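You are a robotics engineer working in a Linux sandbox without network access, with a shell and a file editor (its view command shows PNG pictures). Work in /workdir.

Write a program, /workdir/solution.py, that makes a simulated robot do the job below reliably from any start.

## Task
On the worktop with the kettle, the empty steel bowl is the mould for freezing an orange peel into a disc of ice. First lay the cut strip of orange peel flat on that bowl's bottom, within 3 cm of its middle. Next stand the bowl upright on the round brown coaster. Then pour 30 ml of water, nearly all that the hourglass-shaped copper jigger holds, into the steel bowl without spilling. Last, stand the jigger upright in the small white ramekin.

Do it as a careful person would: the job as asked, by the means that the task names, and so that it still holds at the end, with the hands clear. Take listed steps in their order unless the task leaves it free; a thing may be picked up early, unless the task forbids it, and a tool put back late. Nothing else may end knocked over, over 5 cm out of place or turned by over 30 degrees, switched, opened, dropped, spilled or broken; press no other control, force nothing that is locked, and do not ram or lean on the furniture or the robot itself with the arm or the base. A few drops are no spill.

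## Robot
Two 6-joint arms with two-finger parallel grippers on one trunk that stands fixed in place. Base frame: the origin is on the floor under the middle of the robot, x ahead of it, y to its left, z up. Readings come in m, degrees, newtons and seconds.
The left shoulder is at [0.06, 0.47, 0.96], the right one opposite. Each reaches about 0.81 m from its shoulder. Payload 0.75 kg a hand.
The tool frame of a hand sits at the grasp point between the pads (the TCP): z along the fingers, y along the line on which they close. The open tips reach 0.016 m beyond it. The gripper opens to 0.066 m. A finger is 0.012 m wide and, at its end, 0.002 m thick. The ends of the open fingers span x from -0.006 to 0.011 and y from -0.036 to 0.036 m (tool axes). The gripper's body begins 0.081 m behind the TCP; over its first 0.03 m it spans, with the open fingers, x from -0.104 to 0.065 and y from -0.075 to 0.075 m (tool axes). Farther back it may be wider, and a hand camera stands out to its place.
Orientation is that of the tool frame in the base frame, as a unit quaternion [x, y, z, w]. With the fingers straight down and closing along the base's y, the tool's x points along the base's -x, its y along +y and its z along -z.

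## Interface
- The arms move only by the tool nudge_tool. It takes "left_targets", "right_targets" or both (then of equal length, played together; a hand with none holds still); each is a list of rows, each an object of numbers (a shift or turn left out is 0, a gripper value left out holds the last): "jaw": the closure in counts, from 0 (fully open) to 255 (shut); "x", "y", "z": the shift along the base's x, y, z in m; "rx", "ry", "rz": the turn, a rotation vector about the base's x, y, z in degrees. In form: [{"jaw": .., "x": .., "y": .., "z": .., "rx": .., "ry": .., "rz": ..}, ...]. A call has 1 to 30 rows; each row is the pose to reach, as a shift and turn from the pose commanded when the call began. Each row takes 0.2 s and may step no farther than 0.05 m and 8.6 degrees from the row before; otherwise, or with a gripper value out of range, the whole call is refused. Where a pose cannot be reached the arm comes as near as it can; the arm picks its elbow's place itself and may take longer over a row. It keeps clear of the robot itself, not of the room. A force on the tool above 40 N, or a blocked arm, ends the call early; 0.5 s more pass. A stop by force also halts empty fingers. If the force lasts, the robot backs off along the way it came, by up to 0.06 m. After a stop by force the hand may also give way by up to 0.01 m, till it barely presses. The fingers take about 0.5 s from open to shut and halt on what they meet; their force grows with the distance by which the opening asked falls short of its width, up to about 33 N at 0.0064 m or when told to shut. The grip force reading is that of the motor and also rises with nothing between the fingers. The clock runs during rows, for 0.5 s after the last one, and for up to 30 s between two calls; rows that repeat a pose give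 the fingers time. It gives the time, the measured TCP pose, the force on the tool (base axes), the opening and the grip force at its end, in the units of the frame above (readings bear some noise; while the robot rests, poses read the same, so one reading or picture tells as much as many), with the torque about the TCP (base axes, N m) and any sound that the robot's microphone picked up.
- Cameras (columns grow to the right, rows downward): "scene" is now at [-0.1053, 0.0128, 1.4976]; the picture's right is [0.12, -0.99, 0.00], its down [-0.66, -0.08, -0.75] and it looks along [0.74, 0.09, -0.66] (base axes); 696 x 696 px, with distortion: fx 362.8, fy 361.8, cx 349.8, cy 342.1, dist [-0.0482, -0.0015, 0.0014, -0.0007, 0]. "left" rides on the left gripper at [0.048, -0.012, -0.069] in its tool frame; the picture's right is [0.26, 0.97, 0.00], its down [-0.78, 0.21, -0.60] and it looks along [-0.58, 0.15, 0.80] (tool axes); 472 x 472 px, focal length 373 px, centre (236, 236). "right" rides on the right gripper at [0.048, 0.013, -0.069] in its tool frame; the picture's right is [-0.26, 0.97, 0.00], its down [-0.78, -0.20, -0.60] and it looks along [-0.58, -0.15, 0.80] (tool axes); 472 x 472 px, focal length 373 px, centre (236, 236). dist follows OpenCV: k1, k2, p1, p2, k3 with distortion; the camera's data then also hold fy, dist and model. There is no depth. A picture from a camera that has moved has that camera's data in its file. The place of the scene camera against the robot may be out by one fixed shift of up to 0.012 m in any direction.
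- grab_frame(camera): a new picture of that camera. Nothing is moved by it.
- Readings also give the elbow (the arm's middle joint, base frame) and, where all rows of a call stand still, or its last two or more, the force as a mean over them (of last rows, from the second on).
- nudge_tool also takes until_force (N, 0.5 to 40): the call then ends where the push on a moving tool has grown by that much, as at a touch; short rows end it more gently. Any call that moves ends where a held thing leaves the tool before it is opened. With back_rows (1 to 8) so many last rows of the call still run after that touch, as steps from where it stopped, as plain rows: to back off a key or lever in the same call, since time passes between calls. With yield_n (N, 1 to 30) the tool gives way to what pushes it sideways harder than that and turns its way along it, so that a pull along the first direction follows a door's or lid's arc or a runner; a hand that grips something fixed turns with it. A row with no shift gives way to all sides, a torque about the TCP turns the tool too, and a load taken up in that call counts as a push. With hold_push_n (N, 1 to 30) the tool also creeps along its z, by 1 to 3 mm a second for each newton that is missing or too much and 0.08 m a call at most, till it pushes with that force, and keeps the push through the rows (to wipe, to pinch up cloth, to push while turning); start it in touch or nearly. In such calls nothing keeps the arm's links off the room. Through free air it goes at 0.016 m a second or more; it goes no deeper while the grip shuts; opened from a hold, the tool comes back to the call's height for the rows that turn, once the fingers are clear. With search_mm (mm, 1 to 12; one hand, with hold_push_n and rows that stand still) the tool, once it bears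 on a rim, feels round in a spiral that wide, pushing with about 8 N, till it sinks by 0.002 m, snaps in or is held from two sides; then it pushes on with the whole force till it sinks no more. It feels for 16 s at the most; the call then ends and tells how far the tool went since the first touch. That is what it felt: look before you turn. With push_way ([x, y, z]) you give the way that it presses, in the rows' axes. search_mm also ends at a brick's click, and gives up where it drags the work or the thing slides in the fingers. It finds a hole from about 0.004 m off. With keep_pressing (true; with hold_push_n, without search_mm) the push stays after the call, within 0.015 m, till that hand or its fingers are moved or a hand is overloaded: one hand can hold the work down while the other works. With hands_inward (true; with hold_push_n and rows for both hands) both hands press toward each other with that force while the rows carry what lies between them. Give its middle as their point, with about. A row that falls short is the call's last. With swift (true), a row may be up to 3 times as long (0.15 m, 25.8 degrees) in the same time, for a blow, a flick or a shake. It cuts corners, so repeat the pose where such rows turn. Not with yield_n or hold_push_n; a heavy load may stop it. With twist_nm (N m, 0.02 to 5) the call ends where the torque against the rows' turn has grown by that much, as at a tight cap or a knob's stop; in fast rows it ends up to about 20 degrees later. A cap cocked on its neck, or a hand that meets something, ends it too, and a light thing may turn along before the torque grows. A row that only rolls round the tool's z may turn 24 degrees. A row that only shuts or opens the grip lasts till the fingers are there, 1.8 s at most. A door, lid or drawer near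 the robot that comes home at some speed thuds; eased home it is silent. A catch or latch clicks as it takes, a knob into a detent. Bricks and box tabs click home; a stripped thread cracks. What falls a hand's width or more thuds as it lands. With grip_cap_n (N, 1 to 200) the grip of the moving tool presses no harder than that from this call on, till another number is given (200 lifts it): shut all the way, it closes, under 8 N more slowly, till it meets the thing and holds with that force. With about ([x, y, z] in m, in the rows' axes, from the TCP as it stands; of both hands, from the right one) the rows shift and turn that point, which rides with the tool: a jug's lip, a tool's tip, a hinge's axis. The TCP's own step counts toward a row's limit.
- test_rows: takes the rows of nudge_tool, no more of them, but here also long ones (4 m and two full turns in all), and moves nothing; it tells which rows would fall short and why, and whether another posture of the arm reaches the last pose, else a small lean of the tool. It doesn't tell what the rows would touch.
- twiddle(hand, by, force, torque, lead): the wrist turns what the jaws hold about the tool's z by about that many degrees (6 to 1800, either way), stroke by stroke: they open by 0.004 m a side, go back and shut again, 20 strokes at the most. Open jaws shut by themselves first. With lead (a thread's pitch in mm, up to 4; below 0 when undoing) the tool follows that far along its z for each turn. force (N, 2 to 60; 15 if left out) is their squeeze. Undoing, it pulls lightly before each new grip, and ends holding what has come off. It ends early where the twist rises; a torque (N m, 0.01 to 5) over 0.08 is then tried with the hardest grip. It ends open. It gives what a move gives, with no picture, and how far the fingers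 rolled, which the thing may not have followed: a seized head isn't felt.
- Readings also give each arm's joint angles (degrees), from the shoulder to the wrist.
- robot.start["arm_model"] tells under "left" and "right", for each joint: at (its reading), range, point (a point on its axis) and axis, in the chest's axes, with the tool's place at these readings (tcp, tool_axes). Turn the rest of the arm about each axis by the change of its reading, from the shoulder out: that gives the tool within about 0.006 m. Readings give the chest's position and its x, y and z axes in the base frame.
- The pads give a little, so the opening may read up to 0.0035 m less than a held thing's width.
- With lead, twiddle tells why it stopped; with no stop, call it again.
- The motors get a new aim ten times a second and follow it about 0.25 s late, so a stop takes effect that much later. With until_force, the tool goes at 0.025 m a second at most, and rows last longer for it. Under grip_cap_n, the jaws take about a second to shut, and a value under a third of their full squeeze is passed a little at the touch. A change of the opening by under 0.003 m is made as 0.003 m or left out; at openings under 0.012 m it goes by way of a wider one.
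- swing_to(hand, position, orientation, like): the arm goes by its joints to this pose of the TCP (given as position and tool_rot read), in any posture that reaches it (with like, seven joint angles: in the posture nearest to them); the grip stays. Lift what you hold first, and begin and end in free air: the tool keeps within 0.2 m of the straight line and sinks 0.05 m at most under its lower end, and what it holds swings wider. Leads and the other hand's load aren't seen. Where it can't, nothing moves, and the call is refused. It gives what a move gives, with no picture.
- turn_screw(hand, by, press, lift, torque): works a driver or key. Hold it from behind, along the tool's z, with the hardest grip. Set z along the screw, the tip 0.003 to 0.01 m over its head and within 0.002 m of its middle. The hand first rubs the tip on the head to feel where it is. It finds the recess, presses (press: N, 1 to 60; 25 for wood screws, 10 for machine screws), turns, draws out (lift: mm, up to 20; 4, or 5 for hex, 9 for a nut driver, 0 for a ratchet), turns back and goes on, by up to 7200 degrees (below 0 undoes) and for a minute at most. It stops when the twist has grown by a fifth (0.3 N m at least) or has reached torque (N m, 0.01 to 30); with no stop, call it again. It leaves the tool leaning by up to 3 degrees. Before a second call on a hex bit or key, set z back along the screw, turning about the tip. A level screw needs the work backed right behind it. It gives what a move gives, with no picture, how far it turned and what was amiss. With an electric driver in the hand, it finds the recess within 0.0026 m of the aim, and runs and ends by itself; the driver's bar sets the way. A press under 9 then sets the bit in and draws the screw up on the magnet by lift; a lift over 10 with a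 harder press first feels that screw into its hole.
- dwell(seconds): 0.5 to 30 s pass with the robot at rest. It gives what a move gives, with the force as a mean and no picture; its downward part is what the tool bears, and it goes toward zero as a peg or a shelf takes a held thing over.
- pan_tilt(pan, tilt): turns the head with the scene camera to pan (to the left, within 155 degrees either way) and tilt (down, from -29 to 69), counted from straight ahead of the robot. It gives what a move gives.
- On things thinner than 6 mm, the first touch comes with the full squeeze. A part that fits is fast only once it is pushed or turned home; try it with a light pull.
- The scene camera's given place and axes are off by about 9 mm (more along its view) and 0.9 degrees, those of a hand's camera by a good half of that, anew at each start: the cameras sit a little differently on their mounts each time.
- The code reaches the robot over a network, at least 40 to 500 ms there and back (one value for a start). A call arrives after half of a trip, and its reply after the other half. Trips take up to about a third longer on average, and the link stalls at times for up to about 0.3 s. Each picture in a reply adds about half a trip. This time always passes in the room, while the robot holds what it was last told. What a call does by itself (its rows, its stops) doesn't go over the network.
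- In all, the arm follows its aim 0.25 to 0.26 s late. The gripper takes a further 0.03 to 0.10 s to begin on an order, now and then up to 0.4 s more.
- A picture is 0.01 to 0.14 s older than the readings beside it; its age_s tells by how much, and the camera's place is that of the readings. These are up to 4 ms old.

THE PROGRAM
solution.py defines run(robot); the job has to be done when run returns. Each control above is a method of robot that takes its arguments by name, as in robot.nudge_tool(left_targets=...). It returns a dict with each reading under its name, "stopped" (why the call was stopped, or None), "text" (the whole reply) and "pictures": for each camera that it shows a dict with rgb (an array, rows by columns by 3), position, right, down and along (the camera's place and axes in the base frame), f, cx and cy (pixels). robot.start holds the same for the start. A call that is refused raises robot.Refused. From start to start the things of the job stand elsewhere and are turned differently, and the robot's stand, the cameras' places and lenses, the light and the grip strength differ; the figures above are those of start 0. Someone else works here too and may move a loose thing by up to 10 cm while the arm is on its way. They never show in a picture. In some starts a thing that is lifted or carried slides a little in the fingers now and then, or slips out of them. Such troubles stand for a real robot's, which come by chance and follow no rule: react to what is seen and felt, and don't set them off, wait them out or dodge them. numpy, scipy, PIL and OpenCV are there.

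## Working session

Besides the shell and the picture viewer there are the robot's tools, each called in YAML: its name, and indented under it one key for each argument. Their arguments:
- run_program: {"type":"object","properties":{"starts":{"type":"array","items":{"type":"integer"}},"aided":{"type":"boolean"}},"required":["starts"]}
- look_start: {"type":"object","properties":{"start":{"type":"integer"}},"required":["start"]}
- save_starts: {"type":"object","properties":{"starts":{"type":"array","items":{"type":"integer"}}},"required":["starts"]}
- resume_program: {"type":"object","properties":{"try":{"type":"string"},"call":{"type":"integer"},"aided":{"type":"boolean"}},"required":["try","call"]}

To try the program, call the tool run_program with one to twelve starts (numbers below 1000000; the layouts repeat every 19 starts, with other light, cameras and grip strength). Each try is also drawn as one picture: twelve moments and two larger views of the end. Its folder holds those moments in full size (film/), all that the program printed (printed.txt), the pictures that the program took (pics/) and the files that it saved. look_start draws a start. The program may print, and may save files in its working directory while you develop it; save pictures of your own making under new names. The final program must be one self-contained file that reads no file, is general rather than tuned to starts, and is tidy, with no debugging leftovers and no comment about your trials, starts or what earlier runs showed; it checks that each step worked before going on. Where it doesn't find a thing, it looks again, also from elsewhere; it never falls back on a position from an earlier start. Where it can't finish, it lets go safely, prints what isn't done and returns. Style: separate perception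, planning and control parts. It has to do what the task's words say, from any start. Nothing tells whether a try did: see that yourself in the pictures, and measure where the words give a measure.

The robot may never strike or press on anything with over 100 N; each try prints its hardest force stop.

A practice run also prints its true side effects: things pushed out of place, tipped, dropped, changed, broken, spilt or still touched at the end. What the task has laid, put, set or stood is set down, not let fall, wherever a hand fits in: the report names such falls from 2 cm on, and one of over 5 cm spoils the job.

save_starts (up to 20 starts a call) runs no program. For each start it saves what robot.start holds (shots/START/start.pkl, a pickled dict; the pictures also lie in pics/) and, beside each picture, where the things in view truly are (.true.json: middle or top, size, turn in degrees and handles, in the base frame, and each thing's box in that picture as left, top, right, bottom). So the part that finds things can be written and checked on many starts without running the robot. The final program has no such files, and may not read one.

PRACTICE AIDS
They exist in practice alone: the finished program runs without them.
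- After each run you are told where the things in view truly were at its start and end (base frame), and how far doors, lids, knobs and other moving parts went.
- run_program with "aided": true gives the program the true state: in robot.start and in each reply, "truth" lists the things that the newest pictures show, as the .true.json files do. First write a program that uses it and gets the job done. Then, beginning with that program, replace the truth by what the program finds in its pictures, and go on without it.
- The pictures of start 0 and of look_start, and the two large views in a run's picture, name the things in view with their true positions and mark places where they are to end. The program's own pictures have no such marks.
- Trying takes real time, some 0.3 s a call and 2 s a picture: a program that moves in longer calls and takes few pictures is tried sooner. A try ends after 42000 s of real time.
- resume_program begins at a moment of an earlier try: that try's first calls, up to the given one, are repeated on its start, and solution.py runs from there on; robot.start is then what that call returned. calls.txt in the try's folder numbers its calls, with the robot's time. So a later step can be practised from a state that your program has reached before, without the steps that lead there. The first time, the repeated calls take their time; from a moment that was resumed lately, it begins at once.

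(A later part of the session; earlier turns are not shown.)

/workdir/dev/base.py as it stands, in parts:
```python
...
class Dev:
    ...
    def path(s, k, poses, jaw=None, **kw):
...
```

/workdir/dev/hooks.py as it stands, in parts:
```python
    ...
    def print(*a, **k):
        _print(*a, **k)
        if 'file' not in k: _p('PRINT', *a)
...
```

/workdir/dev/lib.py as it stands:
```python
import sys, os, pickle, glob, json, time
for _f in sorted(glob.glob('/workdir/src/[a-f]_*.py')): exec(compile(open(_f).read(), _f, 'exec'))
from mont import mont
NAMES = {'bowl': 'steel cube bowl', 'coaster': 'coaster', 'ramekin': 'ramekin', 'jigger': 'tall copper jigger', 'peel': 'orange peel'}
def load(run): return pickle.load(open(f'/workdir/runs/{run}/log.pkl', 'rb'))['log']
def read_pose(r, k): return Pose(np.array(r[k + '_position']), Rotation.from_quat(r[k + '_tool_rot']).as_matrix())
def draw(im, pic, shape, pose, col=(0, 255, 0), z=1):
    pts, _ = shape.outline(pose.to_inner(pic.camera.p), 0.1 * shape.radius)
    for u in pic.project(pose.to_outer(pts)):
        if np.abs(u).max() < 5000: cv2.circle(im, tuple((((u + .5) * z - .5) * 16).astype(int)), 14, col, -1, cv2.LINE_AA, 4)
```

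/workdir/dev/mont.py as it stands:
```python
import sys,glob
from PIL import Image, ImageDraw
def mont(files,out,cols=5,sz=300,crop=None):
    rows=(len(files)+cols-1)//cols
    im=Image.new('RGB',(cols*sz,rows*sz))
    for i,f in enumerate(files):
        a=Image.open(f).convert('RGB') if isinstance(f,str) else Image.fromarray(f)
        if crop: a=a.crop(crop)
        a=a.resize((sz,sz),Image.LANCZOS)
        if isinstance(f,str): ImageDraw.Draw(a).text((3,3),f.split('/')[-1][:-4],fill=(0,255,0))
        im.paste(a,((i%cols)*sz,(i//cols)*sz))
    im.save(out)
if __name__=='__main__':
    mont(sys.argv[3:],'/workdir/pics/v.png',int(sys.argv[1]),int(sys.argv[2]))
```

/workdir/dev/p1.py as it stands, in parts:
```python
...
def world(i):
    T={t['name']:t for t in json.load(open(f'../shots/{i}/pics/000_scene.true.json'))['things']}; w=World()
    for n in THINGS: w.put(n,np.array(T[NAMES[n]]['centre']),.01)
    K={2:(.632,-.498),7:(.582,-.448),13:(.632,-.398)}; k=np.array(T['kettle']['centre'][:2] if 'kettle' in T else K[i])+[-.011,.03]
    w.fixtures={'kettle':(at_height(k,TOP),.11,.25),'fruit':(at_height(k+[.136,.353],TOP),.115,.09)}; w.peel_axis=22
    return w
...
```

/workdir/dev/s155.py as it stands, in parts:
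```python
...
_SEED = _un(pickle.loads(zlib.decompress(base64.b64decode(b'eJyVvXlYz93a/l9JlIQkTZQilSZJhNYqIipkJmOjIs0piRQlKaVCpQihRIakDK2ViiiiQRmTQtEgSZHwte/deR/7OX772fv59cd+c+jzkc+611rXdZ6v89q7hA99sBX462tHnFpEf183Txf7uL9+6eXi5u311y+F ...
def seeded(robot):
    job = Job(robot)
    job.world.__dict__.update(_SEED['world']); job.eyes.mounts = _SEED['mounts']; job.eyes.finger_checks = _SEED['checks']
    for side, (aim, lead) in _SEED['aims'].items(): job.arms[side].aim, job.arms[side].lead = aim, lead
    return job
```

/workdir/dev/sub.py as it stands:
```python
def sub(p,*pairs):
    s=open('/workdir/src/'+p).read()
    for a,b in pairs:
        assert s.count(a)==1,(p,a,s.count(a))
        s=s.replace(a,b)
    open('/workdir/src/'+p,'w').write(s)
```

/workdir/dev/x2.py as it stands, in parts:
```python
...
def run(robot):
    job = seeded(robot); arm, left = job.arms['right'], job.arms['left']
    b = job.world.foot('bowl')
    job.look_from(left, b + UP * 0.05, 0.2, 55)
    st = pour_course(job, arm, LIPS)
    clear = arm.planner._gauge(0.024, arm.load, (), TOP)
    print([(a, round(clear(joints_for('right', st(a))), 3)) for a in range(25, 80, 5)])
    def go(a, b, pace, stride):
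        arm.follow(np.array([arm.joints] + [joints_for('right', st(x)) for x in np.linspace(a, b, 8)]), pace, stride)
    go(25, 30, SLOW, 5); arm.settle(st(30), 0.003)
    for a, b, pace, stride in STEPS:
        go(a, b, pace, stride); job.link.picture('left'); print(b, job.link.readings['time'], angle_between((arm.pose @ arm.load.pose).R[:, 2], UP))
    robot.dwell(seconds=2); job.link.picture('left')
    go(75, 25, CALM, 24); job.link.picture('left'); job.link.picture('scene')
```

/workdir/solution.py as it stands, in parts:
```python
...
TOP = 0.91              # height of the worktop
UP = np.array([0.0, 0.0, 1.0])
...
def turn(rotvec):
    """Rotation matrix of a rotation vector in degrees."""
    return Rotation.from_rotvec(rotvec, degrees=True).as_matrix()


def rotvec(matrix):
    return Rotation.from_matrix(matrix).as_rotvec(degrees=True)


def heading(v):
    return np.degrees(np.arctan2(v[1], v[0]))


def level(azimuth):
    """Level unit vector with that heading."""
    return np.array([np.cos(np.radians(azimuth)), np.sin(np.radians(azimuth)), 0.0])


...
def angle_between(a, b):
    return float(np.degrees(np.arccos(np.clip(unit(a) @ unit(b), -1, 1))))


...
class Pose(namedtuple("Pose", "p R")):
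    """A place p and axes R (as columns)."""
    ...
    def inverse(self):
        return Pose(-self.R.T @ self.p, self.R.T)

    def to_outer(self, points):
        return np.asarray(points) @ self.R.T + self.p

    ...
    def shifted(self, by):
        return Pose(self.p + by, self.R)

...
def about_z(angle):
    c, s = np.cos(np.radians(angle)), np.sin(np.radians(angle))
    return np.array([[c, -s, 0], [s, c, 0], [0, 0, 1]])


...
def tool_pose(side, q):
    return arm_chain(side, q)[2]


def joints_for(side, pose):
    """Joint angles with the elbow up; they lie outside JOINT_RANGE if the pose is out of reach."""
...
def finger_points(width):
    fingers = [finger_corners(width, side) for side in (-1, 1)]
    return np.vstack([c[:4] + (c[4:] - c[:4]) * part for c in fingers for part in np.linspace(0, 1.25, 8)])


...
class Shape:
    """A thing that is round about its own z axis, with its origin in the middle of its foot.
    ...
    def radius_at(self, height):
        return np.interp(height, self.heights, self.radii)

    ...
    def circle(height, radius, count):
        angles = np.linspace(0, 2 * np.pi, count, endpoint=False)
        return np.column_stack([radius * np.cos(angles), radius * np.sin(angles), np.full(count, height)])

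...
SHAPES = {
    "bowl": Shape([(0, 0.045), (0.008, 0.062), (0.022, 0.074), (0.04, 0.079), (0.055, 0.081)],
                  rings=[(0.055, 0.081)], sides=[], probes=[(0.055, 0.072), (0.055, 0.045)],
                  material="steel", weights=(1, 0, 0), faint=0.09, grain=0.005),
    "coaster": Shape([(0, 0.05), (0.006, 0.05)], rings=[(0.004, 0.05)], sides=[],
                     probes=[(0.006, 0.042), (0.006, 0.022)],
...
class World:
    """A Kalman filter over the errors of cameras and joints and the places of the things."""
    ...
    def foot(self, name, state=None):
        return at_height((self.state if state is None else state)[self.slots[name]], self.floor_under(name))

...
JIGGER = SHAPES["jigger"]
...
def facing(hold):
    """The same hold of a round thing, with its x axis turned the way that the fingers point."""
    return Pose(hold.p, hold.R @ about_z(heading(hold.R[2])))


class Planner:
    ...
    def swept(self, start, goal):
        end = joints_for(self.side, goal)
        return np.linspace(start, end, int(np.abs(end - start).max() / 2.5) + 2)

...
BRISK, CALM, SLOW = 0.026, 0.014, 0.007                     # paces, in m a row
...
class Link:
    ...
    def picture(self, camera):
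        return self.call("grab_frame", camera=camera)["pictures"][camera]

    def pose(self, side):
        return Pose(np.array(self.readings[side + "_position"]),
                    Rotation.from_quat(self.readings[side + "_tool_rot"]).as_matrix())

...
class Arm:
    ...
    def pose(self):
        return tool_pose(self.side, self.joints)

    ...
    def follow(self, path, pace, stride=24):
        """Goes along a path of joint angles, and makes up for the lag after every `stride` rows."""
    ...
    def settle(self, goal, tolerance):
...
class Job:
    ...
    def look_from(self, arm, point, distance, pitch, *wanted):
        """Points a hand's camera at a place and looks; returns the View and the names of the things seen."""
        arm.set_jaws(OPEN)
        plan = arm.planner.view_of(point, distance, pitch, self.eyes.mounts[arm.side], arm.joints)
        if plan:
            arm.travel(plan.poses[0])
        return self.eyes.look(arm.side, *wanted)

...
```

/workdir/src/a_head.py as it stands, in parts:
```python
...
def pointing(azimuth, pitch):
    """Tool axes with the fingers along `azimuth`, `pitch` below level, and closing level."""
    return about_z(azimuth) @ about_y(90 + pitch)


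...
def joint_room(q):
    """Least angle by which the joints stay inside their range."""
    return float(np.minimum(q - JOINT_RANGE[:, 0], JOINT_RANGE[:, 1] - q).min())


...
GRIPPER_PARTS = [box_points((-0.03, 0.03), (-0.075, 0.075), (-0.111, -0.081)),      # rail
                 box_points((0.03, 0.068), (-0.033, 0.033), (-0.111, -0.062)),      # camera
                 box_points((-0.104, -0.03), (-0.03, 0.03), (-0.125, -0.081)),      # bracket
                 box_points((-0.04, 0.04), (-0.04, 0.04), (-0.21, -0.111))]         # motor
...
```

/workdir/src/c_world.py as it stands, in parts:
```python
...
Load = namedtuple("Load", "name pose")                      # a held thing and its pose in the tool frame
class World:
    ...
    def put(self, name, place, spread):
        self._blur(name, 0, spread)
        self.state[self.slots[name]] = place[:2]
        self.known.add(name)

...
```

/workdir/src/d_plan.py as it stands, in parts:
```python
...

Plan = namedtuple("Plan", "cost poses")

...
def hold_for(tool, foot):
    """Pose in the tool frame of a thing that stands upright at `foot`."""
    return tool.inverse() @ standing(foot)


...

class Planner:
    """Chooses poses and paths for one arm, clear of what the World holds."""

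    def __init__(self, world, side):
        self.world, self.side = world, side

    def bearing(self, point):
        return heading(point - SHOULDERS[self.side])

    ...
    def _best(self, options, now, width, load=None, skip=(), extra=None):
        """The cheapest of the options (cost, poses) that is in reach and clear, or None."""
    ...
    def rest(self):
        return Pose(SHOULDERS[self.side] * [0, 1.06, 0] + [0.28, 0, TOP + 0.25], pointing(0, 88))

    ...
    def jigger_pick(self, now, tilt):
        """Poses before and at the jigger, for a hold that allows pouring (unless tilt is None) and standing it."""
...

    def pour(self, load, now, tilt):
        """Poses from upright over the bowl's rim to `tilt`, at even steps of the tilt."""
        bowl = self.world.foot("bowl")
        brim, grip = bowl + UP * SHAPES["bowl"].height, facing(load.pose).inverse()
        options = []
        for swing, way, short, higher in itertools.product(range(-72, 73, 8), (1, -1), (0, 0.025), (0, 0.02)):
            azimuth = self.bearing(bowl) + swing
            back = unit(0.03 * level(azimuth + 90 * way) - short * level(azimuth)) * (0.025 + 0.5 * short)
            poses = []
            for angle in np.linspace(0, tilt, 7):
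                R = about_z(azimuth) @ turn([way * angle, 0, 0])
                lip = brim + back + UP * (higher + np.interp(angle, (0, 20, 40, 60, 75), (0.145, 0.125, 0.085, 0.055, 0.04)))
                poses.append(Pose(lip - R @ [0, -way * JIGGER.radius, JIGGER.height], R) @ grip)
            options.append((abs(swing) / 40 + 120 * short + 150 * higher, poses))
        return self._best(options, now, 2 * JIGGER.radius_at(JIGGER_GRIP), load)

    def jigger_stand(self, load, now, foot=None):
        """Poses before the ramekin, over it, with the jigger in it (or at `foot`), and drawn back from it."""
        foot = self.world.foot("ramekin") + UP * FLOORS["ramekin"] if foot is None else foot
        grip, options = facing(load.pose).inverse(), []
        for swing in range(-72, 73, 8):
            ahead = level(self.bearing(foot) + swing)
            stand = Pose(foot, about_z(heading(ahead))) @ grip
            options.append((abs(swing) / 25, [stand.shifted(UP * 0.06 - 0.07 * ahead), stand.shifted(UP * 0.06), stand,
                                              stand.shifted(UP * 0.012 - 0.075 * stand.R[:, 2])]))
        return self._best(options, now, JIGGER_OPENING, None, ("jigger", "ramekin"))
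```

View /workdir/pics/v.png

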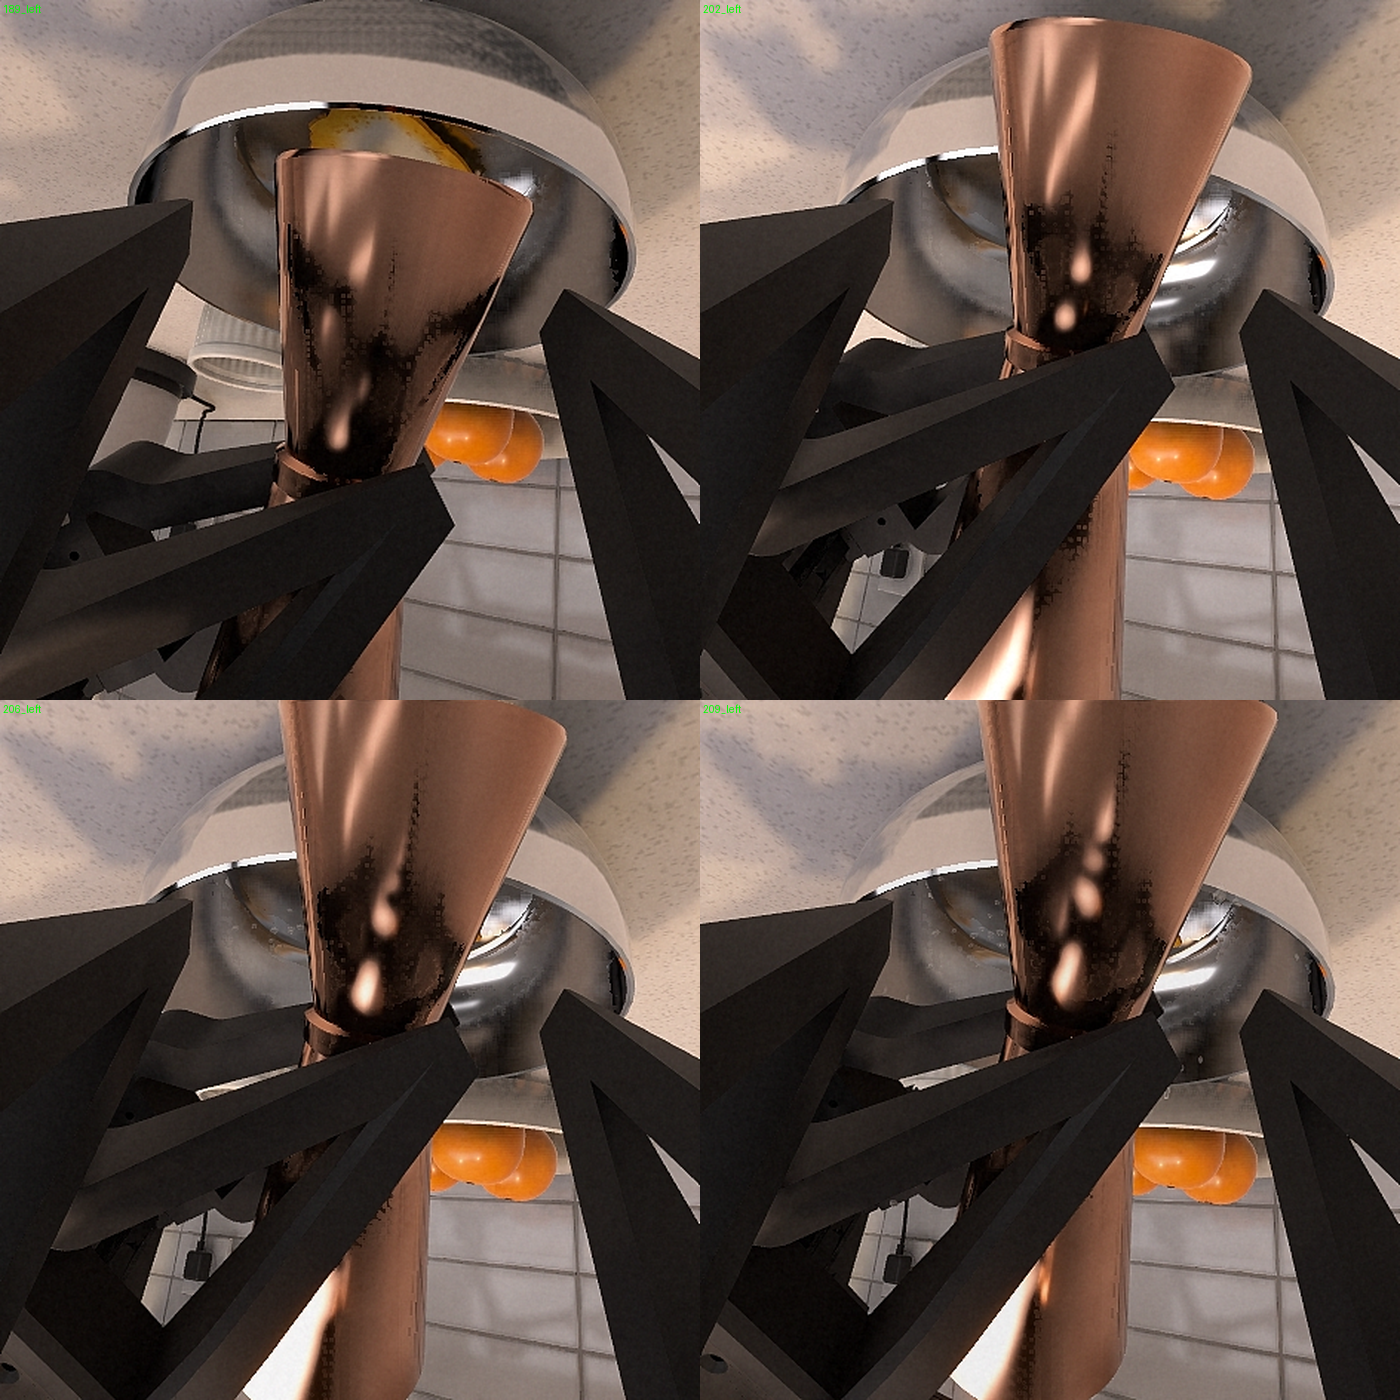

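```bash
cd /workdir && cat > dev/g1.py <<'E'
from lib import *
exec(open('/workdir/dev/s155.py').read())
w = World(); w.__dict__.update(_SEED['world']); load = w.loads['right']
b = w.foot('bowl'); print(b, load.pose.p, rotvec(load.pose.R))
print(facing(load.pose).inverse().p, facing(load.pose).inverse().R.round(2))
B = SHAPES['bowl']
def shell(P):
    r = np.hypot(*(P - b)[:, :2].T); z = P[:, 2] - b[2]
    hs = np.linspace(0, B.height, 30); prof = np.vstack([np.column_stack([B.radius_at(hs), hs]), np.column_stack([np.linspace(0, .045, 10), np.zeros(10)])])
    return np.hypot(r[:, None] - prof[:, 0], z[:, None] - prof[:, 1]).min()
def dense(*ranges): return np.array(list(itertools.product(*(np.linspace(a, c, int((c - a) / 0.006) + 2) for a, c in ranges))))
parts = dict(rail=dense((-0.03, 0.03), (-0.075, 0.075), (-0.111, -0.081)), cam=dense((0.03, 0.068), (-0.033, 0.033), (-0.111, -0.062)), motor=dense((-0.04, 0.04), (-0.04, 0.04), (-0.21, -0.111)), fing=finger_points(0.024),
   jig=load.pose.to_outer(np.vstack([Shape.circle(h, JIGGER.radius_at(h), 24) for h in np.linspace(0, .121, 25)])))
az = 53; way = 1
J = tool_pose('right', _SEED['aims']['right'][0]) @ facing(load.pose); az = heading(J.R[:, 0]); way = np.sign(rotvec(about_z(-az) @ J.R)[0]); print(az, way)
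for back, short in ((0.025, 0), (0.045, 0), (0.055, 0), (0.035, 0.03), (0.02, 0.045)):
  print('back', back, 'short', short)
  for ang in (30, 40, 50, 60, 70, 76):
    for h in np.arange(0.14, -0.04, -0.005):
        R = about_z(az) @ turn([way * ang, 0, 0])
        lip = b + UP * (0.055 + h) + back * level(az + 90 * way) - short * level(az)
        T = Pose(lip - R @ [0, -way * JIGGER.radius, JIGGER.height], R) @ facing(load.pose).inverse()
        c = {k: shell(T.to_outer(P)) for k, P in parts.items()}
        c.update({k + '_t': T.to_outer(P)[:, 2].min() - TOP for k, P in parts.items()})
        k = min(c, key=c.get)
        if c[k] < 0.01: print('   ', ang, round(h + 0.005, 3), k, joints_for('right', T).round()); break
E
cd dev && python3 g1.py
cd /workdir && python3 - <<'E'
s = open('dev/x2.py').read()
s = s.replace("    job.look_from(left, b + UP * 0.05, 0.2, 55)\n", "").replace("job.link.picture('left'); ", "").replace("; job.link.picture('left')", "")
s = s.replace("    print([(a, round(clear(joints_for('right', st(a))), 3)) for a in range(25, 80, 5)])\n", "")
open('dev/x2.py', 'w').write(s)
E
cat > dev/par.py <<'E'
LIPS = [(20, .025, .145), (40, .025, .105), (60, .025, .075), (75, .025, .06)]
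STEPS = [(30, 75, CALM, 30)]
E
cat src/[a-f]_*.py dev/s155.py dev/par.py dev/x2.py > solution.py; tail -12 dev/x2.py
```

```text
[0.44427699 0.07610493 0.916     ] [0.04588952 0.00065483 0.02949398] [  21.65960361 -123.03127404  -11.27052814]
[ 0.00172283 -0.00057268  0.05452408] [[-0.57 -0.    0.82]
 [-0.    1.   -0.  ]
 [-0.82 -0.   -0.57]]
52.202841440725216 1.0
back 0.025 short 0
    30 0.115 jig [58. 32. 67. 30. 23.  1.]
    40 0.08 rail [ 57.  34.  72.  57.  21. -18.]
    50 0.08 rail [ 56.  34.  72.  73.  23. -25.]
    60 0.08 rail [ 55.  34.  73.  87.  27. -30.]
    70 0.075 rail [ 54.  35.  74.  99.  30. -34.]
    76 0.07 rail [ 54.  35.  74. 107.  33. -36.]
back 0.045 short 0
    30 0.075 rail [60. 35. 71. 34. 17. -3.]
    40 0.08 rail [ 59.  34.  71.  53.  19. -14.]
    50 0.075 rail [ 58.  35.  72.  73.  21. -25.]
    60 0.075 rail [ 57.  35.  73.  88.  24. -31.]
    70 0.07 rail [ 57.  35.  74. 102.  28. -36.]
    76 0.07 rail [ 56.  36.  74. 108.  31. -37.]
back 0.055 short 0
    30 0.075 rail [61. 35. 70. 31. 17.  0.]
    40 0.075 rail [ 60.  35.  71.  53.  18. -13.]
    50 0.07 rail [ 59.  35.  72.  74.  20. -26.]
    60 0.07 rail [ 59.  35.  73.  90.  23. -33.]
    70 0.07 rail [ 58.  35.  73. 102.  27. -36.]
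    76 0.065 rail [ 57.  36.  74. 110.  30. -39.]
back 0.035 short 0.03
    30 0.08 fing [ 60.  28.  81.  44.  15. -13.]
    40 0.065 fing [ 59.  29.  83.  73.  16. -35.]
    50 0.055 rail [ 58.  30.  84.  93.  21. -46.]
    60 0.06 rail [ 57.  30.  84. 102.  26. -47.]
    70 0.06 rail [ 56.  30.  85. 111.  31. -47.]
    76 0.065 rail [ 55.  30.  85. 115.  34. -45.]
back 0.02 short 0.045
    30 0.1 jig [ 58.  24.  84.  44.  17. -14.]
    40 0.07 fing [ 57.  26.  87.  78.  18. -40.]
    50 0.05 fing [ 56.  28.  89.  99.  23. -53.]
    60 0.045 fing [ 55.  28.  90. 108.  28. -55.]
    70 0.04 fing [ 54.  29.  90. 116.  34. -54.]
    76 0.04 fing [ 54.  30.  91. 120.  38. -53.]
def run(robot):
    job = seeded(robot); arm, left = job.arms['right'], job.arms['left']
    b = job.world.foot('bowl')
    st = pour_course(job, arm, LIPS)
    clear = arm.planner._gauge(0.024, arm.load, (), TOP)
    def go(a, b, pace, stride):
        arm.follow(np.array([arm.joints] + [joints_for('right', st(x)) for x in np.linspace(a, b, 8)]), pace, stride)
    go(25, 30, SLOW, 5); arm.settle(st(30), 0.003)
    for a, b, pace, stride in STEPS:
        go(a, b, pace, stride); print(b, job.link.readings['time'], angle_between((arm.pose @ arm.load.pose).R[:, 2], UP))
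    robot.dwell(seconds=2)
    go(75, 25, CALM, 24); job.link.picture('scene')
```

resume_program:
  try: "012_start12"
  call: 155

```text
start 12: the program ran to its end; ended at 208 s after 6 calls; force stops 0; side effects: spilled 12 ml or g; jigger is still touched; something was spilt; picture: runs/014_start12/film.png
truly, at the start (base frame, m): orange peel middle [0.38, 0.13, 0.914]; steel cube bowl middle [0.509, 0.331, 0.938], turned 123.0 degrees; coaster middle [0.45, 0.088, 0.913], turned 53.0 degrees; tall copper jigger middle [0.367, -0.17, 0.971], turned -31.0 degrees; ramekin middle [0.573, -0.107, 0.933], turned 0.0 degrees; kettle switch middle [0.549, -0.453, 0.948], turned to 0.0 degrees (shut 0.0, open 14.0); kettle lid middle [0.623, -0.371, 1.125], turned to -0.0 degrees (shut 0.0, open 82.0); kettle middle [0.632, -0.398, 1.024], turned -70.0 degrees; kettle base middle [0.621, -0.368, 0.921], turned -70.0 degrees
truly, at the end (base frame, m): orange peel middle [0.439, 0.087, 0.924]; steel cube bowl middle [0.442, 0.082, 0.944], turned 98.0 degrees; tall copper jigger middle [0.381, 0.122, 1.039], turned 6.0 degrees; ramekin middle [0.573, -0.107, 0.933], turned 0.0 degrees; top sink run drawer middle [0.524, 0.155, 0.787], slid to 0.0 (shut 0.0, open 0.475); orange middle [0.711, 0.003, 0.953]; white fruit bowl middle [0.757, -0.015, 0.934], turned -90.0 degrees; second sink run drawer middle [0.524, 0.155, 0.641], slid to 0.0 (shut 0.0, open 0.475); orange middle [0.756, -0.061, 0.953]; orange middle [0.804, 0.001, 0.953]
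truly, parts that move: kettle switch turns from 0 (shut) to 14 (open) degrees: 0 at the start, 0 to 0 on the way, 0 at the end; kettle lid turns from 0 (shut) to 82 (open) degrees: -0 at the start, -0 to -0 on the way, -0 at the end; top sink run drawer slides from 0 (shut) to 475 (open) mm: 0 at the start, 0 to 0 on the way, 0 at the end; second sink run drawer slides from 0 (shut) to 475 (open) mm: 0 at the start, 0 to 0 on the way, 0 at the end
75 199.7 74.94634049850497
```

```bash
cd /workdir && cat > dev/x2.py <<'E'
def pour_course(job, arm, lips, phi):
    """lips: rows (tilt, back, short, height over brim); phi: pouring direction from the fingers' heading"""
    J = arm.pose @ facing(arm.load.pose)
    az = AZ if AZ is not None else heading(J.R[:, 0])
    brim = job.world.foot('bowl') + UP * 0.055
    L = np.array(lips)
    def station(angle):
        R = about_z(az) @ turn(angle * level(phi + 90))
        lip = brim - np.interp(angle, L[:, 0], L[:, 1]) * level(az + phi) - np.interp(angle, L[:, 0], L[:, 2]) * level(az + phi + 90) + UP * np.interp(angle, L[:, 0], L[:, 3])
        return Pose(lip - R @ (JIGGER.radius * level(phi) + UP * JIGGER.height), R) @ facing(arm.load.pose).inverse()
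    return station

def run(robot):
    job = seeded(robot); arm, left = job.arms['right'], job.arms['left']
    st = pour_course(job, arm, LIPS, PHI)
    def go(a, b, pace, stride):
        arm.follow(np.array([arm.joints] + [joints_for('right', st(x)) for x in np.linspace(a, b, 8)]), pace, stride)
    go(25, 28, SLOW, 5); arm.settle(st(28), 0.003)
    for a, b, pace, stride in STEPS:
        go(a, b, pace, stride); print(b, job.link.readings['time'], round(angle_between((arm.pose @ arm.load.pose).R[:, 2], UP), 1), (arm.pose.p - st(b).p).round(3))
    robot.dwell(seconds=2)
    go(75, 25, CALM, 24); arm.follow(arm.planner.swept(arm.joints, arm.pose.shifted([0.0, -0.16, 0.03])), CALM); job.link.picture('scene')
E
cat > dev/par.py <<'E'
AZ = None; PHI = -90
LIPS = [(25, .02, 0.045, .11), (40, .025, 0.045, .07), (50, .025, 0.045, .052), (60, .025, .045, .047), (75, .025, 0.045, .044)]
STEPS = [(28, 75, SLOW, 8)]
E
cat src/[a-f]_*.py dev/s155.py dev/par.py dev/x2.py > solution.py
```

```text
(no output)
```

resume_program:
  try: "012_start12"
  call: 155

```text
start 12: the program ran to its end; ended at 227 s after 17 calls; force stops 0; side effects: jigger is still touched; picture: runs/015_start12/film.png
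truly, at the start (base frame, m): orange peel middle [0.38, 0.13, 0.914]; steel cube bowl middle [0.509, 0.331, 0.938], turned 123.0 degrees; coaster middle [0.45, 0.088, 0.913], turned 53.0 degrees; tall copper jigger middle [0.367, -0.17, 0.971], turned -31.0 degrees; ramekin middle [0.573, -0.107, 0.933], turned 0.0 degrees; kettle switch middle [0.549, -0.453, 0.948], turned to 0.0 degrees (shut 0.0, open 14.0); kettle lid middle [0.623, -0.371, 1.125], turned to -0.0 degrees (shut 0.0, open 82.0); kettle middle [0.632, -0.398, 1.024], turned -70.0 degrees; kettle base middle [0.621, -0.368, 0.921], turned -70.0 degrees
truly, at the end (base frame, m): orange peel middle [0.438, 0.087, 0.924]; steel cube bowl middle [0.441, 0.081, 0.944], turned 96.0 degrees; tall copper jigger middle [0.36, -0.078, 1.071], turned 6.0 degrees; ramekin middle [0.573, -0.107, 0.933], turned 0.0 degrees; orange middle [0.711, 0.003, 0.953]; top sink run drawer middle [0.524, 0.155, 0.787], slid to 0.0 (shut 0.0, open 0.475); kettle lid middle [0.623, -0.371, 1.125], turned to -0.0 degrees (shut 0.0, open 82.0); orange middle [0.756, -0.061, 0.953]; kettle base middle [0.621, -0.368, 0.921], turned -70.0 degrees; kettle middle [0.632, -0.398, 1.024], turned -70.0 degrees; white fruit bowl middle [0.757, -0.015, 0.934], turned -90.0 degrees
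truly, parts that move: kettle switch turns from 0 (shut) to 14 (open) degrees: 0 at the start, 0 to 0 on the way, 0 at the end; kettle lid turns from 0 (shut) to 82 (open) degrees: -0 at the start, -0 to -0 on the way, -0 at the end; top sink run drawer slides from 0 (shut) to 475 (open) mm: 0 at the start, 0 to 0 on the way, 0 at the end; second sink run drawer slides from 0 (shut) to 475 (open) mm: 0 at the start, 0 to 0 on the way, 0 at the end
75 213.9 74.7 [0.    0.001 0.   ]
```

```bash
cd /workdir && cat > dev/crop.py <<'E'
import sys, cv2, numpy as np
x0, y0, x1, y1, z = map(int, sys.argv[1:6])
ims = [cv2.resize(cv2.imread(f)[y0:y1, x0:x1], None, fx=z, fy=z, interpolation=cv2.INTER_CUBIC) for f in sys.argv[6:]]
cv2.imwrite('/workdir/pics/v.png', np.hstack(ims))
E
python3 dev/crop.py 180 240 440 440 3 $(ls runs/014_start12/pics/*_scene.png | tail -1) $(ls runs/015_start12/pics/*_scene.png | tail -1)
```

```text
(no output)
```

View /workdir/pics/v.png

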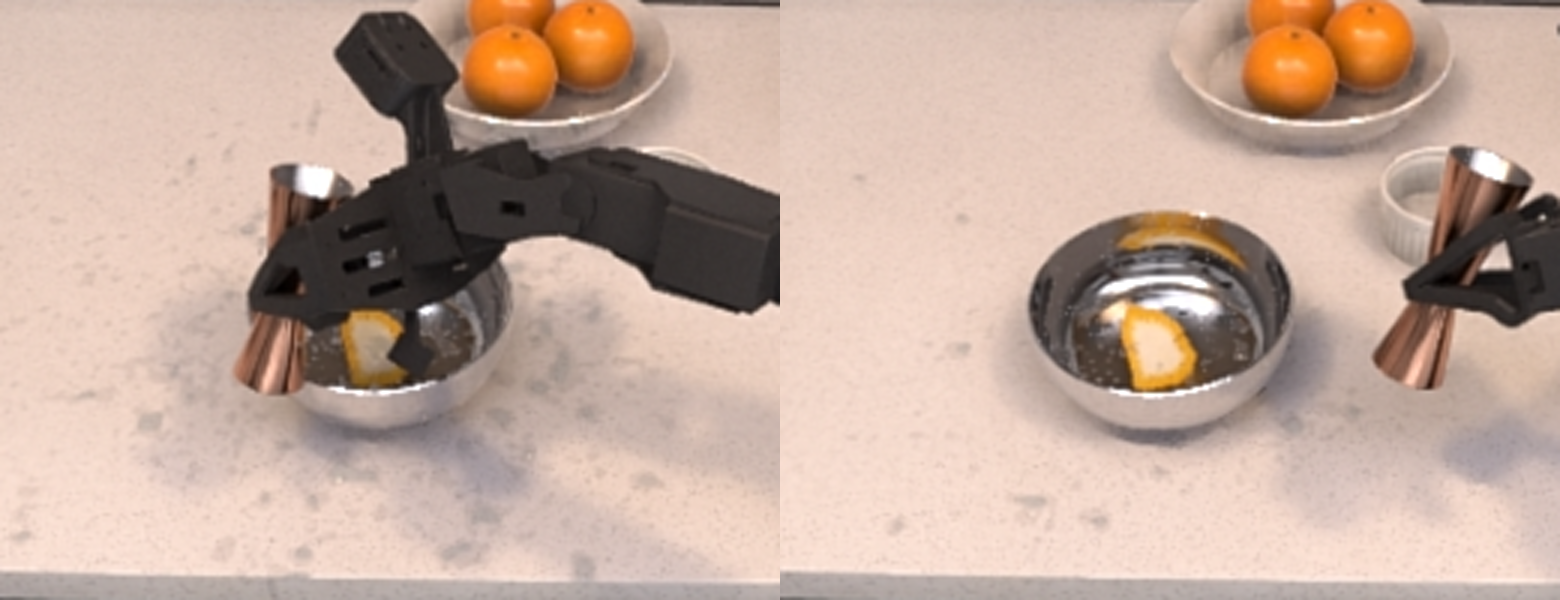

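```bash
cd /workdir && cat dev/p1.py && cat > dev/g2.py <<'E'
from lib import *
B = SHAPES['bowl']
def dense(*ranges): return np.array(list(itertools.product(*(np.linspace(a, c, int((c - a) / 0.012) + 2) for a, c in ranges))))
hand = np.vstack([dense((-0.03, 0.03), (-0.075, 0.075), (-0.111, -0.081)), dense((0.03, 0.068), (-0.033, 0.033), (-0.111, -0.062)), dense((-0.104, -0.03), (-0.03, 0.03), (-0.125, -0.081)), dense((-0.04, 0.04), (-0.04, 0.04), (-0.21, -0.111)), finger_points(0.024)])
jig = np.vstack([Shape.circle(h, JIGGER.radius_at(h), 16) for h in np.linspace(0, .121, 17)])
def lowest(P, m=0.008):
    "P relative to the bowl's axis (xy) and to the lip (z); least lip height over the bowl's foot"
    r = np.hypot(P[:, 0], P[:, 1])
    floor = np.interp(r, [0, .045, .06, .066, .081 - m - 0.001, .081 - m, .081 + m, .081 + m + 0.002], [.003 + m, .003 + m, .012 + m, .022 + m, .055, .055 + m, .055 + m, -.006 + m + 0.004])
    return (floor - P[:, 2]).max()
tilts = (35, 45, 55, 65, 75)
for pitch in (26, 33, 40):
  grip = Pose(np.array([0.002, 0, 0.0555]), pointing(0, pitch))
  for phi in (90, 75, 60, 45, 30, 0):
    best = None
    for psi in range(0, 360, 15):
        hs = []
        for t in tilts:
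            R = turn(t * level(phi + 90)); J = Pose(0.052 * level(phi + psi) - R @ (JIGGER.radius * level(phi) + UP * JIGGER.height), R)
            hs.append(lowest(np.vstack([(J @ grip).to_outer(hand), J.to_outer(jig)])))
        if best is None or np.mean(hs) < best[0]: best = (np.mean(hs), psi, np.round(hs, 3))
    print(pitch, phi, '%.3f' % best[0], best[1:], 'end pitch %.0f' % np.degrees(np.arcsin(-(J @ grip).R[2, 2])))
E
cd dev && python3 g2.py; python3 - <<'E'
import json, glob
for s in range(19):
    T = json.load(open(glob.glob(f'/workdir/shots/{s}/pics/*scene*.true.json')[0]))
    T = T if isinstance(T, list) else T.get('things', T)
    d = {t['name']: t['centre'][:2] for t in T}
    print(s, {k[-6:]: d.get(k) for k in ('orange peel', 'steel cube bowl', 'coaster', 'tall copper jigger', 'ramekin')})
E
```

```text
from lib import *
np.set_printoptions(suppress=True,linewidth=200,precision=0)
print([round(water_in_jigger(h),1) for h in (.098,.103,.108,.115)],[(t,round(water_in_jigger(JIGGER.height,t),1)) for t in (40,60,66,70,73.5,76,79.5)],tilt_to_keep(5))
def world(i):
    T={t['name']:t for t in json.load(open(f'../shots/{i}/pics/000_scene.true.json'))['things']}; w=World()
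    for n in THINGS: w.put(n,np.array(T[NAMES[n]]['centre']),.01)
    K={2:(.632,-.498),7:(.582,-.448),13:(.632,-.398)}; k=np.array(T['kettle']['centre'][:2] if 'kettle' in T else K[i])+[-.011,.03]
    w.fixtures={'kettle':(at_height(k,TOP),.11,.25),'fruit':(at_height(k+[.136,.353],TOP),.115,.09)}; w.peel_axis=22
    return w
def plan_all(w,verbose=True):
    L,R=Planner(w,'left'),Planner(w,'right'); out=[]; t0=time.time()
    def go(P,q,plan,tag,width,load,skip=(),at=-1):
        if plan is None: raise Trouble(' '.join(out)+' NO '+tag)
        try: legs=P.route(q,plan.poses[0],width,load,skip)
        except Trouble: raise Trouble(' '.join(out)+' NOROUTE '+tag)
        zmax=max(tool_pose(P.side,x).p[2] for x in np.vstack(legs)); q=joints_for(P.side,plan.poses[at])
        out.append('%s %.0f/%d/%.2f %s'%(tag,plan.cost,len(legs),zmax,q[3:].round().astype(int)) if verbose else '%s %.0f'%(tag,plan.cost)); return q
    q=joints_for('left',L.rest()); p=L.peel_pick(q); q=go(L,q,p,'pp',.064,None,at=0)
    load=Load('peel',hold_for(p.poses[1],w.foot('peel'))); p=L.peel_lay(load,q); q=go(L,q,p,'pl',.04,load,at=0)
    p=L.bowl_pick(q); q=go(L,q,p,'bp',.04,None); load=Load('bowl',hold_for(p.poses[1],w.foot('bowl'))); q=joints_for('left',p.poses[1].shifted(UP*.035)); w.known.discard('bowl')
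    p=L.bowl_stand(load,q); q=go(L,q,p,'bs',.003,load); w.put('bowl',(p.poses[1]@load.pose).p,.01); L.route(q,L.rest(),.04,None)
    q=joints_for('right',R.rest()); p=R.jigger_pick(q,76)
    if p is None: R=L; q=joints_for('left',R.rest()); p=R.jigger_pick(q,76); out.append('LEFT')
    q=go(R,q,p,'jp',.052,None); load=Load('jigger',hold_for(p.poses[-1],w.foot('jigger'))); q=joints_for(R.side,p.poses[-1].shifted(UP*.03)); w.known.discard('jigger')
    p=R.pour(load,q,76); go(R,q,p,'po',.024,load); q=joints_for(R.side,p.poses[0])
    p=R.jigger_stand(load,q); q=go(R,q,p,'js',.024,load); w.put('jigger',w.foot('ramekin'),.01); R.route(q,R.rest(),.052,None)
    return ' '.join(out)+' %.1fs'%(time.time()-t0)
if __name__=='__main__':
  for i in range(19):
    try: print(i,plan_all(world(i)))
    except Trouble as e: print(i,'FAIL',e)
26 90 0.093 (135, array([0.116, 0.105, 0.096, 0.078, 0.071])) end pitch 7
26 75 0.086 (165, array([0.114, 0.099, 0.079, 0.073, 0.066])) end pitch 20
26 60 0.083 (180, array([0.107, 0.089, 0.079, 0.072, 0.066])) end pitch 33
26 45 0.082 (180, array([0.103, 0.089, 0.079, 0.073, 0.066])) end pitch 47
26 30 0.082 (180, array([0.103, 0.089, 0.079, 0.072, 0.066])) end pitch 60
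26 0 0.082 (180, array([0.103, 0.089, 0.079, 0.073, 0.066])) end pitch 79
33 90 0.102 (120, array([0.124, 0.108, 0.097, 0.092, 0.087])) end pitch 8
33 75 0.088 (150, array([0.114, 0.099, 0.087, 0.073, 0.067])) end pitch 21
33 60 0.083 (165, array([0.107, 0.089, 0.079, 0.073, 0.066])) end pitch 33
33 45 0.082 (180, array([0.103, 0.089, 0.079, 0.073, 0.066])) end pitch 46
33 30 0.082 (180, array([0.103, 0.089, 0.079, 0.072, 0.066])) end pitch 57
33 0 0.082 (180, array([0.103, 0.089, 0.079, 0.073, 0.066])) end pitch 72
40 90 0.107 (105, array([0.139, 0.115, 0.099, 0.091, 0.091])) end pitch 10
40 75 0.093 (135, array([0.121, 0.103, 0.092, 0.085, 0.067])) end pitch 21
40 60 0.084 (165, array([0.108, 0.089, 0.079, 0.073, 0.072])) end pitch 32
40 45 0.082 (180, array([0.103, 0.089, 0.079, 0.073, 0.066])) end pitch 44
40 30 0.082 (180, array([0.103, 0.089, 0.079, 0.072, 0.066])) end pitch 54
40 0 0.082 (180, array([0.103, 0.089, 0.079, 0.073, 0.066])) end pitch 65
0 {'e peel': [0.43, 0.08], 'e bowl': [0.507, 0.322], 'oaster': [0.525, 0.093], 'jigger': [0.505, -0.277], 'amekin': [0.552, -0.078]}
1 {'e peel': [0.38, 0.18], 'e bowl': [0.559, 0.365], 'oaster': [0.539, 0.169], 'jigger': [0.314, -0.042], 'amekin': [0.549, -0.044]}
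2 {'e peel': [0.38, 0.03], 'e bowl': [0.652, 0.183], 'oaster': [0.46, -0.02], 'jigger': [0.445, -0.137], 'amekin': [0.534, -0.245]}
3 {'e peel': [0.33, 0.13], 'e bowl': [0.559, 0.32], 'oaster': [0.507, 0.085], 'jigger': [0.383, 0.009], 'amekin': [0.518, -0.147]}
4 {'e peel': [0.33, 0.13], 'e bowl': [0.472, 0.373], 'oaster': [0.47, 0.01], 'jigger': [0.339, 0.005], 'amekin': [0.514, -0.121]}
5 {'e peel': [0.33, 0.13], 'e bowl': [0.521, 0.354], 'oaster': [0.338, -0.003], 'jigger': [0.442, -0.166], 'amekin': [0.535, -0.116]}
6 {'e peel': [0.43, 0.13], 'e bowl': [0.436, 0.286], 'oaster': [0.542, 0.069], 'jigger': [0.467, -0.111], 'amekin': [0.603, -0.097]}
7 {'e peel': [0.33, 0.08], 'e bowl': [0.356, 0.212], 'oaster': [0.464, -0.004], 'jigger': [0.295, -0.258], 'amekin': [0.492, -0.164]}
8 {'e peel': [0.33, 0.13], 'e bowl': [0.539, 0.376], 'oaster': [0.51, 0.044], 'jigger': [0.432, -0.12], 'amekin': [0.554, -0.194]}
9 {'e peel': [0.33, 0.18], 'e bowl': [0.564, 0.301], 'oaster': [0.512, 0.097], 'jigger': [0.354, -0.038], 'amekin': [0.484, -0.104]}
10 {'e peel': [0.43, 0.18], 'e bowl': [0.577, 0.377], 'oaster': [0.486, 0.097], 'jigger': [0.451, -0.114], 'amekin': [0.627, -0.104]}
11 {'e peel': [0.38, 0.13], 'e bowl': [0.562, 0.32], 'oaster': [0.544, 0.067], 'jigger': [0.478, -0.069], 'amekin': [0.524, -0.187]}
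12 {'e peel': [0.38, 0.13], 'e bowl': [0.509, 0.331], 'oaster': [0.45, 0.088], 'jigger': [0.367, -0.17], 'amekin': [0.573, -0.107]}
13 {'e peel': [0.38, 0.13], 'e bowl': [0.484, 0.301], 'oaster': [0.428, 0.005], 'jigger': [0.544, -0.177], 'amekin': [0.58, -0.083]}
14 {'e peel': [0.38, 0.08], 'e bowl': [0.421, 0.246], 'oaster': [0.436, -0.01], 'jigger': [0.463, -0.122], 'amekin': [0.576, -0.095]}
15 {'e peel': [0.43, 0.13], 'e bowl': [0.546, 0.331], 'oaster': [0.523, 0.038], 'jigger': [0.409, -0.111], 'amekin': [0.623, -0.135]}
16 {'e peel': [0.33, 0.13], 'e bowl': [0.397, 0.266], 'oaster': [0.349, 0.029], 'jigger': [0.333, -0.217], 'amekin': [0.481, -0.047]}
17 {'e peel': [0.33, 0.08], 'e bowl': [0.388, 0.319], 'oaster': [0.461, -0.012], 'jigger': [0.39, -0.146], 'amekin': [0.525, -0.217]}
18 {'e peel': [0.38, 0.13], 'e bowl': [0.4, 0.333], 'oaster': [0.463, 0.067], 'jigger': [0.368, -0.111], 'amekin': [0.57, -0.161]}
```

```bash
cd /workdir && python3 - <<'E'
import sys; sys.path.insert(0, 'dev')
from sub import sub
s = open('src/d_plan.py').read()
a, b = s.index("    def pour(self, load, now, tilt):"), s.index("    def jigger_stand(self")
s = s[:a] + '''    def pour(self, load, now, tilt):
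        """Poses from upright over the bowl's rim to `tilt`, at even steps of the tilt, with the lip kept low."""
        bowl, hold, options = self.world.foot("bowl"), facing(load.pose), []
        for way, side, aside in itertools.product((45, 60, 75, 90), (1, -1), (15, 45, 70)):
            course, fall = pouring_course(hold, tilt, way * side, aside * side)
            for swing in range(-96, 97, 12):
                frame = Pose(bowl, about_z(self.bearing(bowl) + swing))
                options.append((abs(swing) / 40 + 400 * (fall - 0.08), LazyPoses(frame, course)))
        return self._best(options, now, JIGGER_WAIST, load, ("bowl",))

''' + s[b:]
s = s.replace('''class Planner:''', '''def pouring_course(hold, tilt, way, aside):
    """Tool poses in the bowl's frame that tilt the jigger towards the heading `way`, and the water's mean fall.

    The lip stays over the ring between the peel and the bowl's wall, `aside` degrees round from the near
    side, and as low as the jigger and the hand allow: water that falls far splashes out.
    """
    body = np.vstack(GRIPPER_PARTS + [finger_points(JIGGER_WAIST)] + [hold.to_outer(
        Shape.circle(h, JIGGER.radius_at(h), 12)) for h in np.linspace(0, JIGGER.height, 13)])
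    lip, tools, heights = -LIP_RADIUS * level(way - aside), [], []
    angles = np.linspace(0, tilt, POUR_STATIONS)
    for angle in angles:
        R = turn(angle * level(way + 90))
        tools.append(Pose(lip - R @ (JIGGER.radius * level(way) + JIGGER.height * UP), R) @ hold.inverse())
        points = tools[-1].to_outer(body)
        heights.append((np.interp(np.hypot(points[:, 0], points[:, 1]), *BOWL_BERTH) - points[:, 2]).max())
    for k in range(1, len(angles)):
        heights[k] = max(heights[k:] + [heights[k - 1] - 0.003 * angles[1]])
    return [tool.shifted(UP * height) for tool, height in zip(tools, heights)], np.mean(heights[len(angles) // 2:])


class Planner:''')
s = s.replace("LazyPoses(frame, course)", "[frame @ tool for tool in course]")
s = s.replace('''Plan = namedtuple''', '''JIGGER_WAIST = 0.024
LIP_RADIUS = 0.052      # distance of the jigger's lip from the bowl's axis while it pours
POUR_STATIONS = 13
BOWL_BERTH = ((0.04, 0.06, 0.068, 0.094, 0.1), (0.02, 0.04, 0.067, 0.067, 0.008))     # least height by radius

Plan = namedtuple''').replace("waist\n\nJIGGER_WAIST", "waist\nJIGGER_WAIST")
open('src/d_plan.py', 'w').write(s)
E
cat > dev/g3.py <<'E'
from p1 import *
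for i in range(19):
    w = world(i); w.put('bowl', w.foot('coaster'), .01); side = 'right'
    P = Planner(w, side); q = joints_for(side, P.rest()); t0 = time.time()
    p = P.jigger_pick(q, 76)
    if p is None: side = 'left'; P = Planner(w, side); q = joints_for(side, P.rest()); p = P.jigger_pick(q, 76)
    t1 = time.time() - t0
    load = Load('jigger', hold_for(p.poses[-1], w.foot('jigger'))); w.known.discard('jigger'); q = joints_for(side, p.poses[-1])
    pl = P.pour(load, q, 76)
    J = [t @ facing(load.pose) for t in pl.poses]; phi = heading(J[0].R.T @ J[-1].R[:, 2])
    lips = np.array([j.to_outer(JIGGER.radius * level(phi) + UP * JIGGER.height) for j in J]) - w.foot('bowl')
    Q = np.array([joints_for(side, t) for t in pl.poses])
    print(i, side, '%.1fs cost %.1f pitch %.0f phi %.0f psi %.0f' % (t1, pl.cost, np.degrees(np.arcsin(-p.poses[0].R[2, 2])), phi, heading(-J[0].R.T @ lips[0]) - phi), (lips[5::2, 2] * 1000).round(), Q[0].round(), Q[-1].round(), 'room %.0f step %.0f' % (joint_room(Q), np.abs(np.diff(Q, axis=0)).max()))
E
cd dev && python3 g3.py
```

```text
[29.7, 35.0, 40.7, 49.7] [(40, 36.0), (60, 20.1), (66, 13.4), (70, 8.6), (73.5, 4.8), (76, 2.5), (79.5, 0.3)] 73.31697474131731
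0 right 0.8s cost 7.2 pitch 32 phi -60 psi 15 [142. 105.  83.  75.] [ 61.  41.  50. -32.  38.  39.] [49. 50. 41. 50. 55. 28.] room 13 step 9
1 right 1.4s cost 16.4 pitch 26 phi -75 psi 70 [159. 121. 101.  87.] [56. 49. 39. -5. 29.  6.] [49. 57. 34. 63. 46. 13.] room 4 step 7
2 right 0.8s cost 5.1 pitch 38 phi -45 psi 15 [142. 104.  83.  74.] [ 41.   8.  98.  46.  35. -61.] [ 37.  42.  51.  42. 109.  -5.] room 14 step 9
3 right 1.8s cost 6.8 pitch 38 phi -60 psi 15 [142. 105.  86.  77.] [ 62.  39.  50. -26.  44.  33.] [48. 50. 42. 54. 62. 25.] room 14 step 8
4 right 0.8s cost 4.8 pitch 38 phi -45 psi 15 [142. 104.  83.  74.] [ 61.  17.  86. -36.  32.  46.] [44. 34. 64. 47. 75. 21.] room 19 step 12
5 right 0.5s cost 4.9 pitch 32 phi -45 psi 15 [142. 104.  83.  74.] [ 74.   1. 112. -62.  26.  75.] [54. 14. 97. 49. 61. 12.] room 13 step 17
6 right 0.8s cost 6.4 pitch 32 phi -60 psi 15 [142. 105.  83.  75.] [ 55.  33.  64. -12.  26.  14.] [43. 51. 40. 55. 68. 17.] room 12 step 9
7 right 0.6s cost 6.1 pitch 38 phi -45 psi 15 [142. 104.  83.  74.] [ 42.  11.  95.  45.  35. -59.] [ 38.  46.  43.  43. 112.  -2.] room 11 step 9
8 right 0.7s cost 5.6 pitch 32 phi -45 psi 15 [142. 104.  83.  74.] [ 59.  25.  76. -42.  29.  51.] [45. 43. 48. 43. 74. 28.] room 16 step 13
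9 right 0.9s cost 6.6 pitch 32 phi -60 psi 15 [142. 105.  83.  75.] [ 62.  39.  53. -33.  37.  40.] [50. 48. 45. 51. 54. 26.] room 17 step 9
10 right 0.7s cost 6.3 pitch 32 phi 60 psi -15 [142. 105.  83.  75.] [ 52.  28.  73. -23.  24.  27.] [ 61.  52.  38. -57.  81.  -9.] room 10 step 6
11 right 1.0s cost 5.8 pitch 26 phi -60 psi 15 [142. 104.  83.  75.] [ 59.  37.  61. -47.  29.  54.] [48. 43. 54. 50. 45. 25.] room 16 step 11
12 right 0.6s cost 6.5 pitch 32 phi -45 psi 15 [142. 104.  83.  74.] [ 66.  25.  77. -43.  29.  51.] [51. 43. 49. 43. 74. 28.] room 16 step 13
13 right 0.4s cost 4.7 pitch 38 phi -45 psi 15 [142. 104.  83.  74.] [ 64.  11.  94. -39.  31.  50.] [47. 28. 75. 48. 72. 17.] room 18 step 13
14 right 0.6s cost 4.8 pitch 38 phi 45 psi -15 [142. 104.  83.  74.] [ 34.  16.  87.  48.  44. -67.] [ 53.  25.  80. -48.  60. -26.] room 31 step 10
15 right 0.7s cost 5.6 pitch 32 phi -45 psi 15 [142. 104.  83.  74.] [ 58.  26.  75. -41.  30.  50.] [44. 45. 45. 43. 75. 29.] room 17 step 13
16 right 0.5s cost 5.6 pitch 38 phi 45 psi -15 [142. 104.  83.  74.] [ 47.   7. 100.  41.  30. -53.] [ 66.  23.  83. -49.  71. -14.] room 17 step 13
17 right 0.9s cost 5.1 pitch 32 phi 45 psi -15 [142. 104.  83.  74.] [ 57.   9. 101. -61.  31.  75.] [ 60.  38.  57. -42. 102.   7.] room 18 step 13
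18 right 0.7s cost 5.7 pitch 32 phi -45 psi 15 [142. 104.  83.  74.] [ 64.  23.  80. -44.  28.  53.] [49. 40. 54. 43. 72. 26.] room 15 step 13
```

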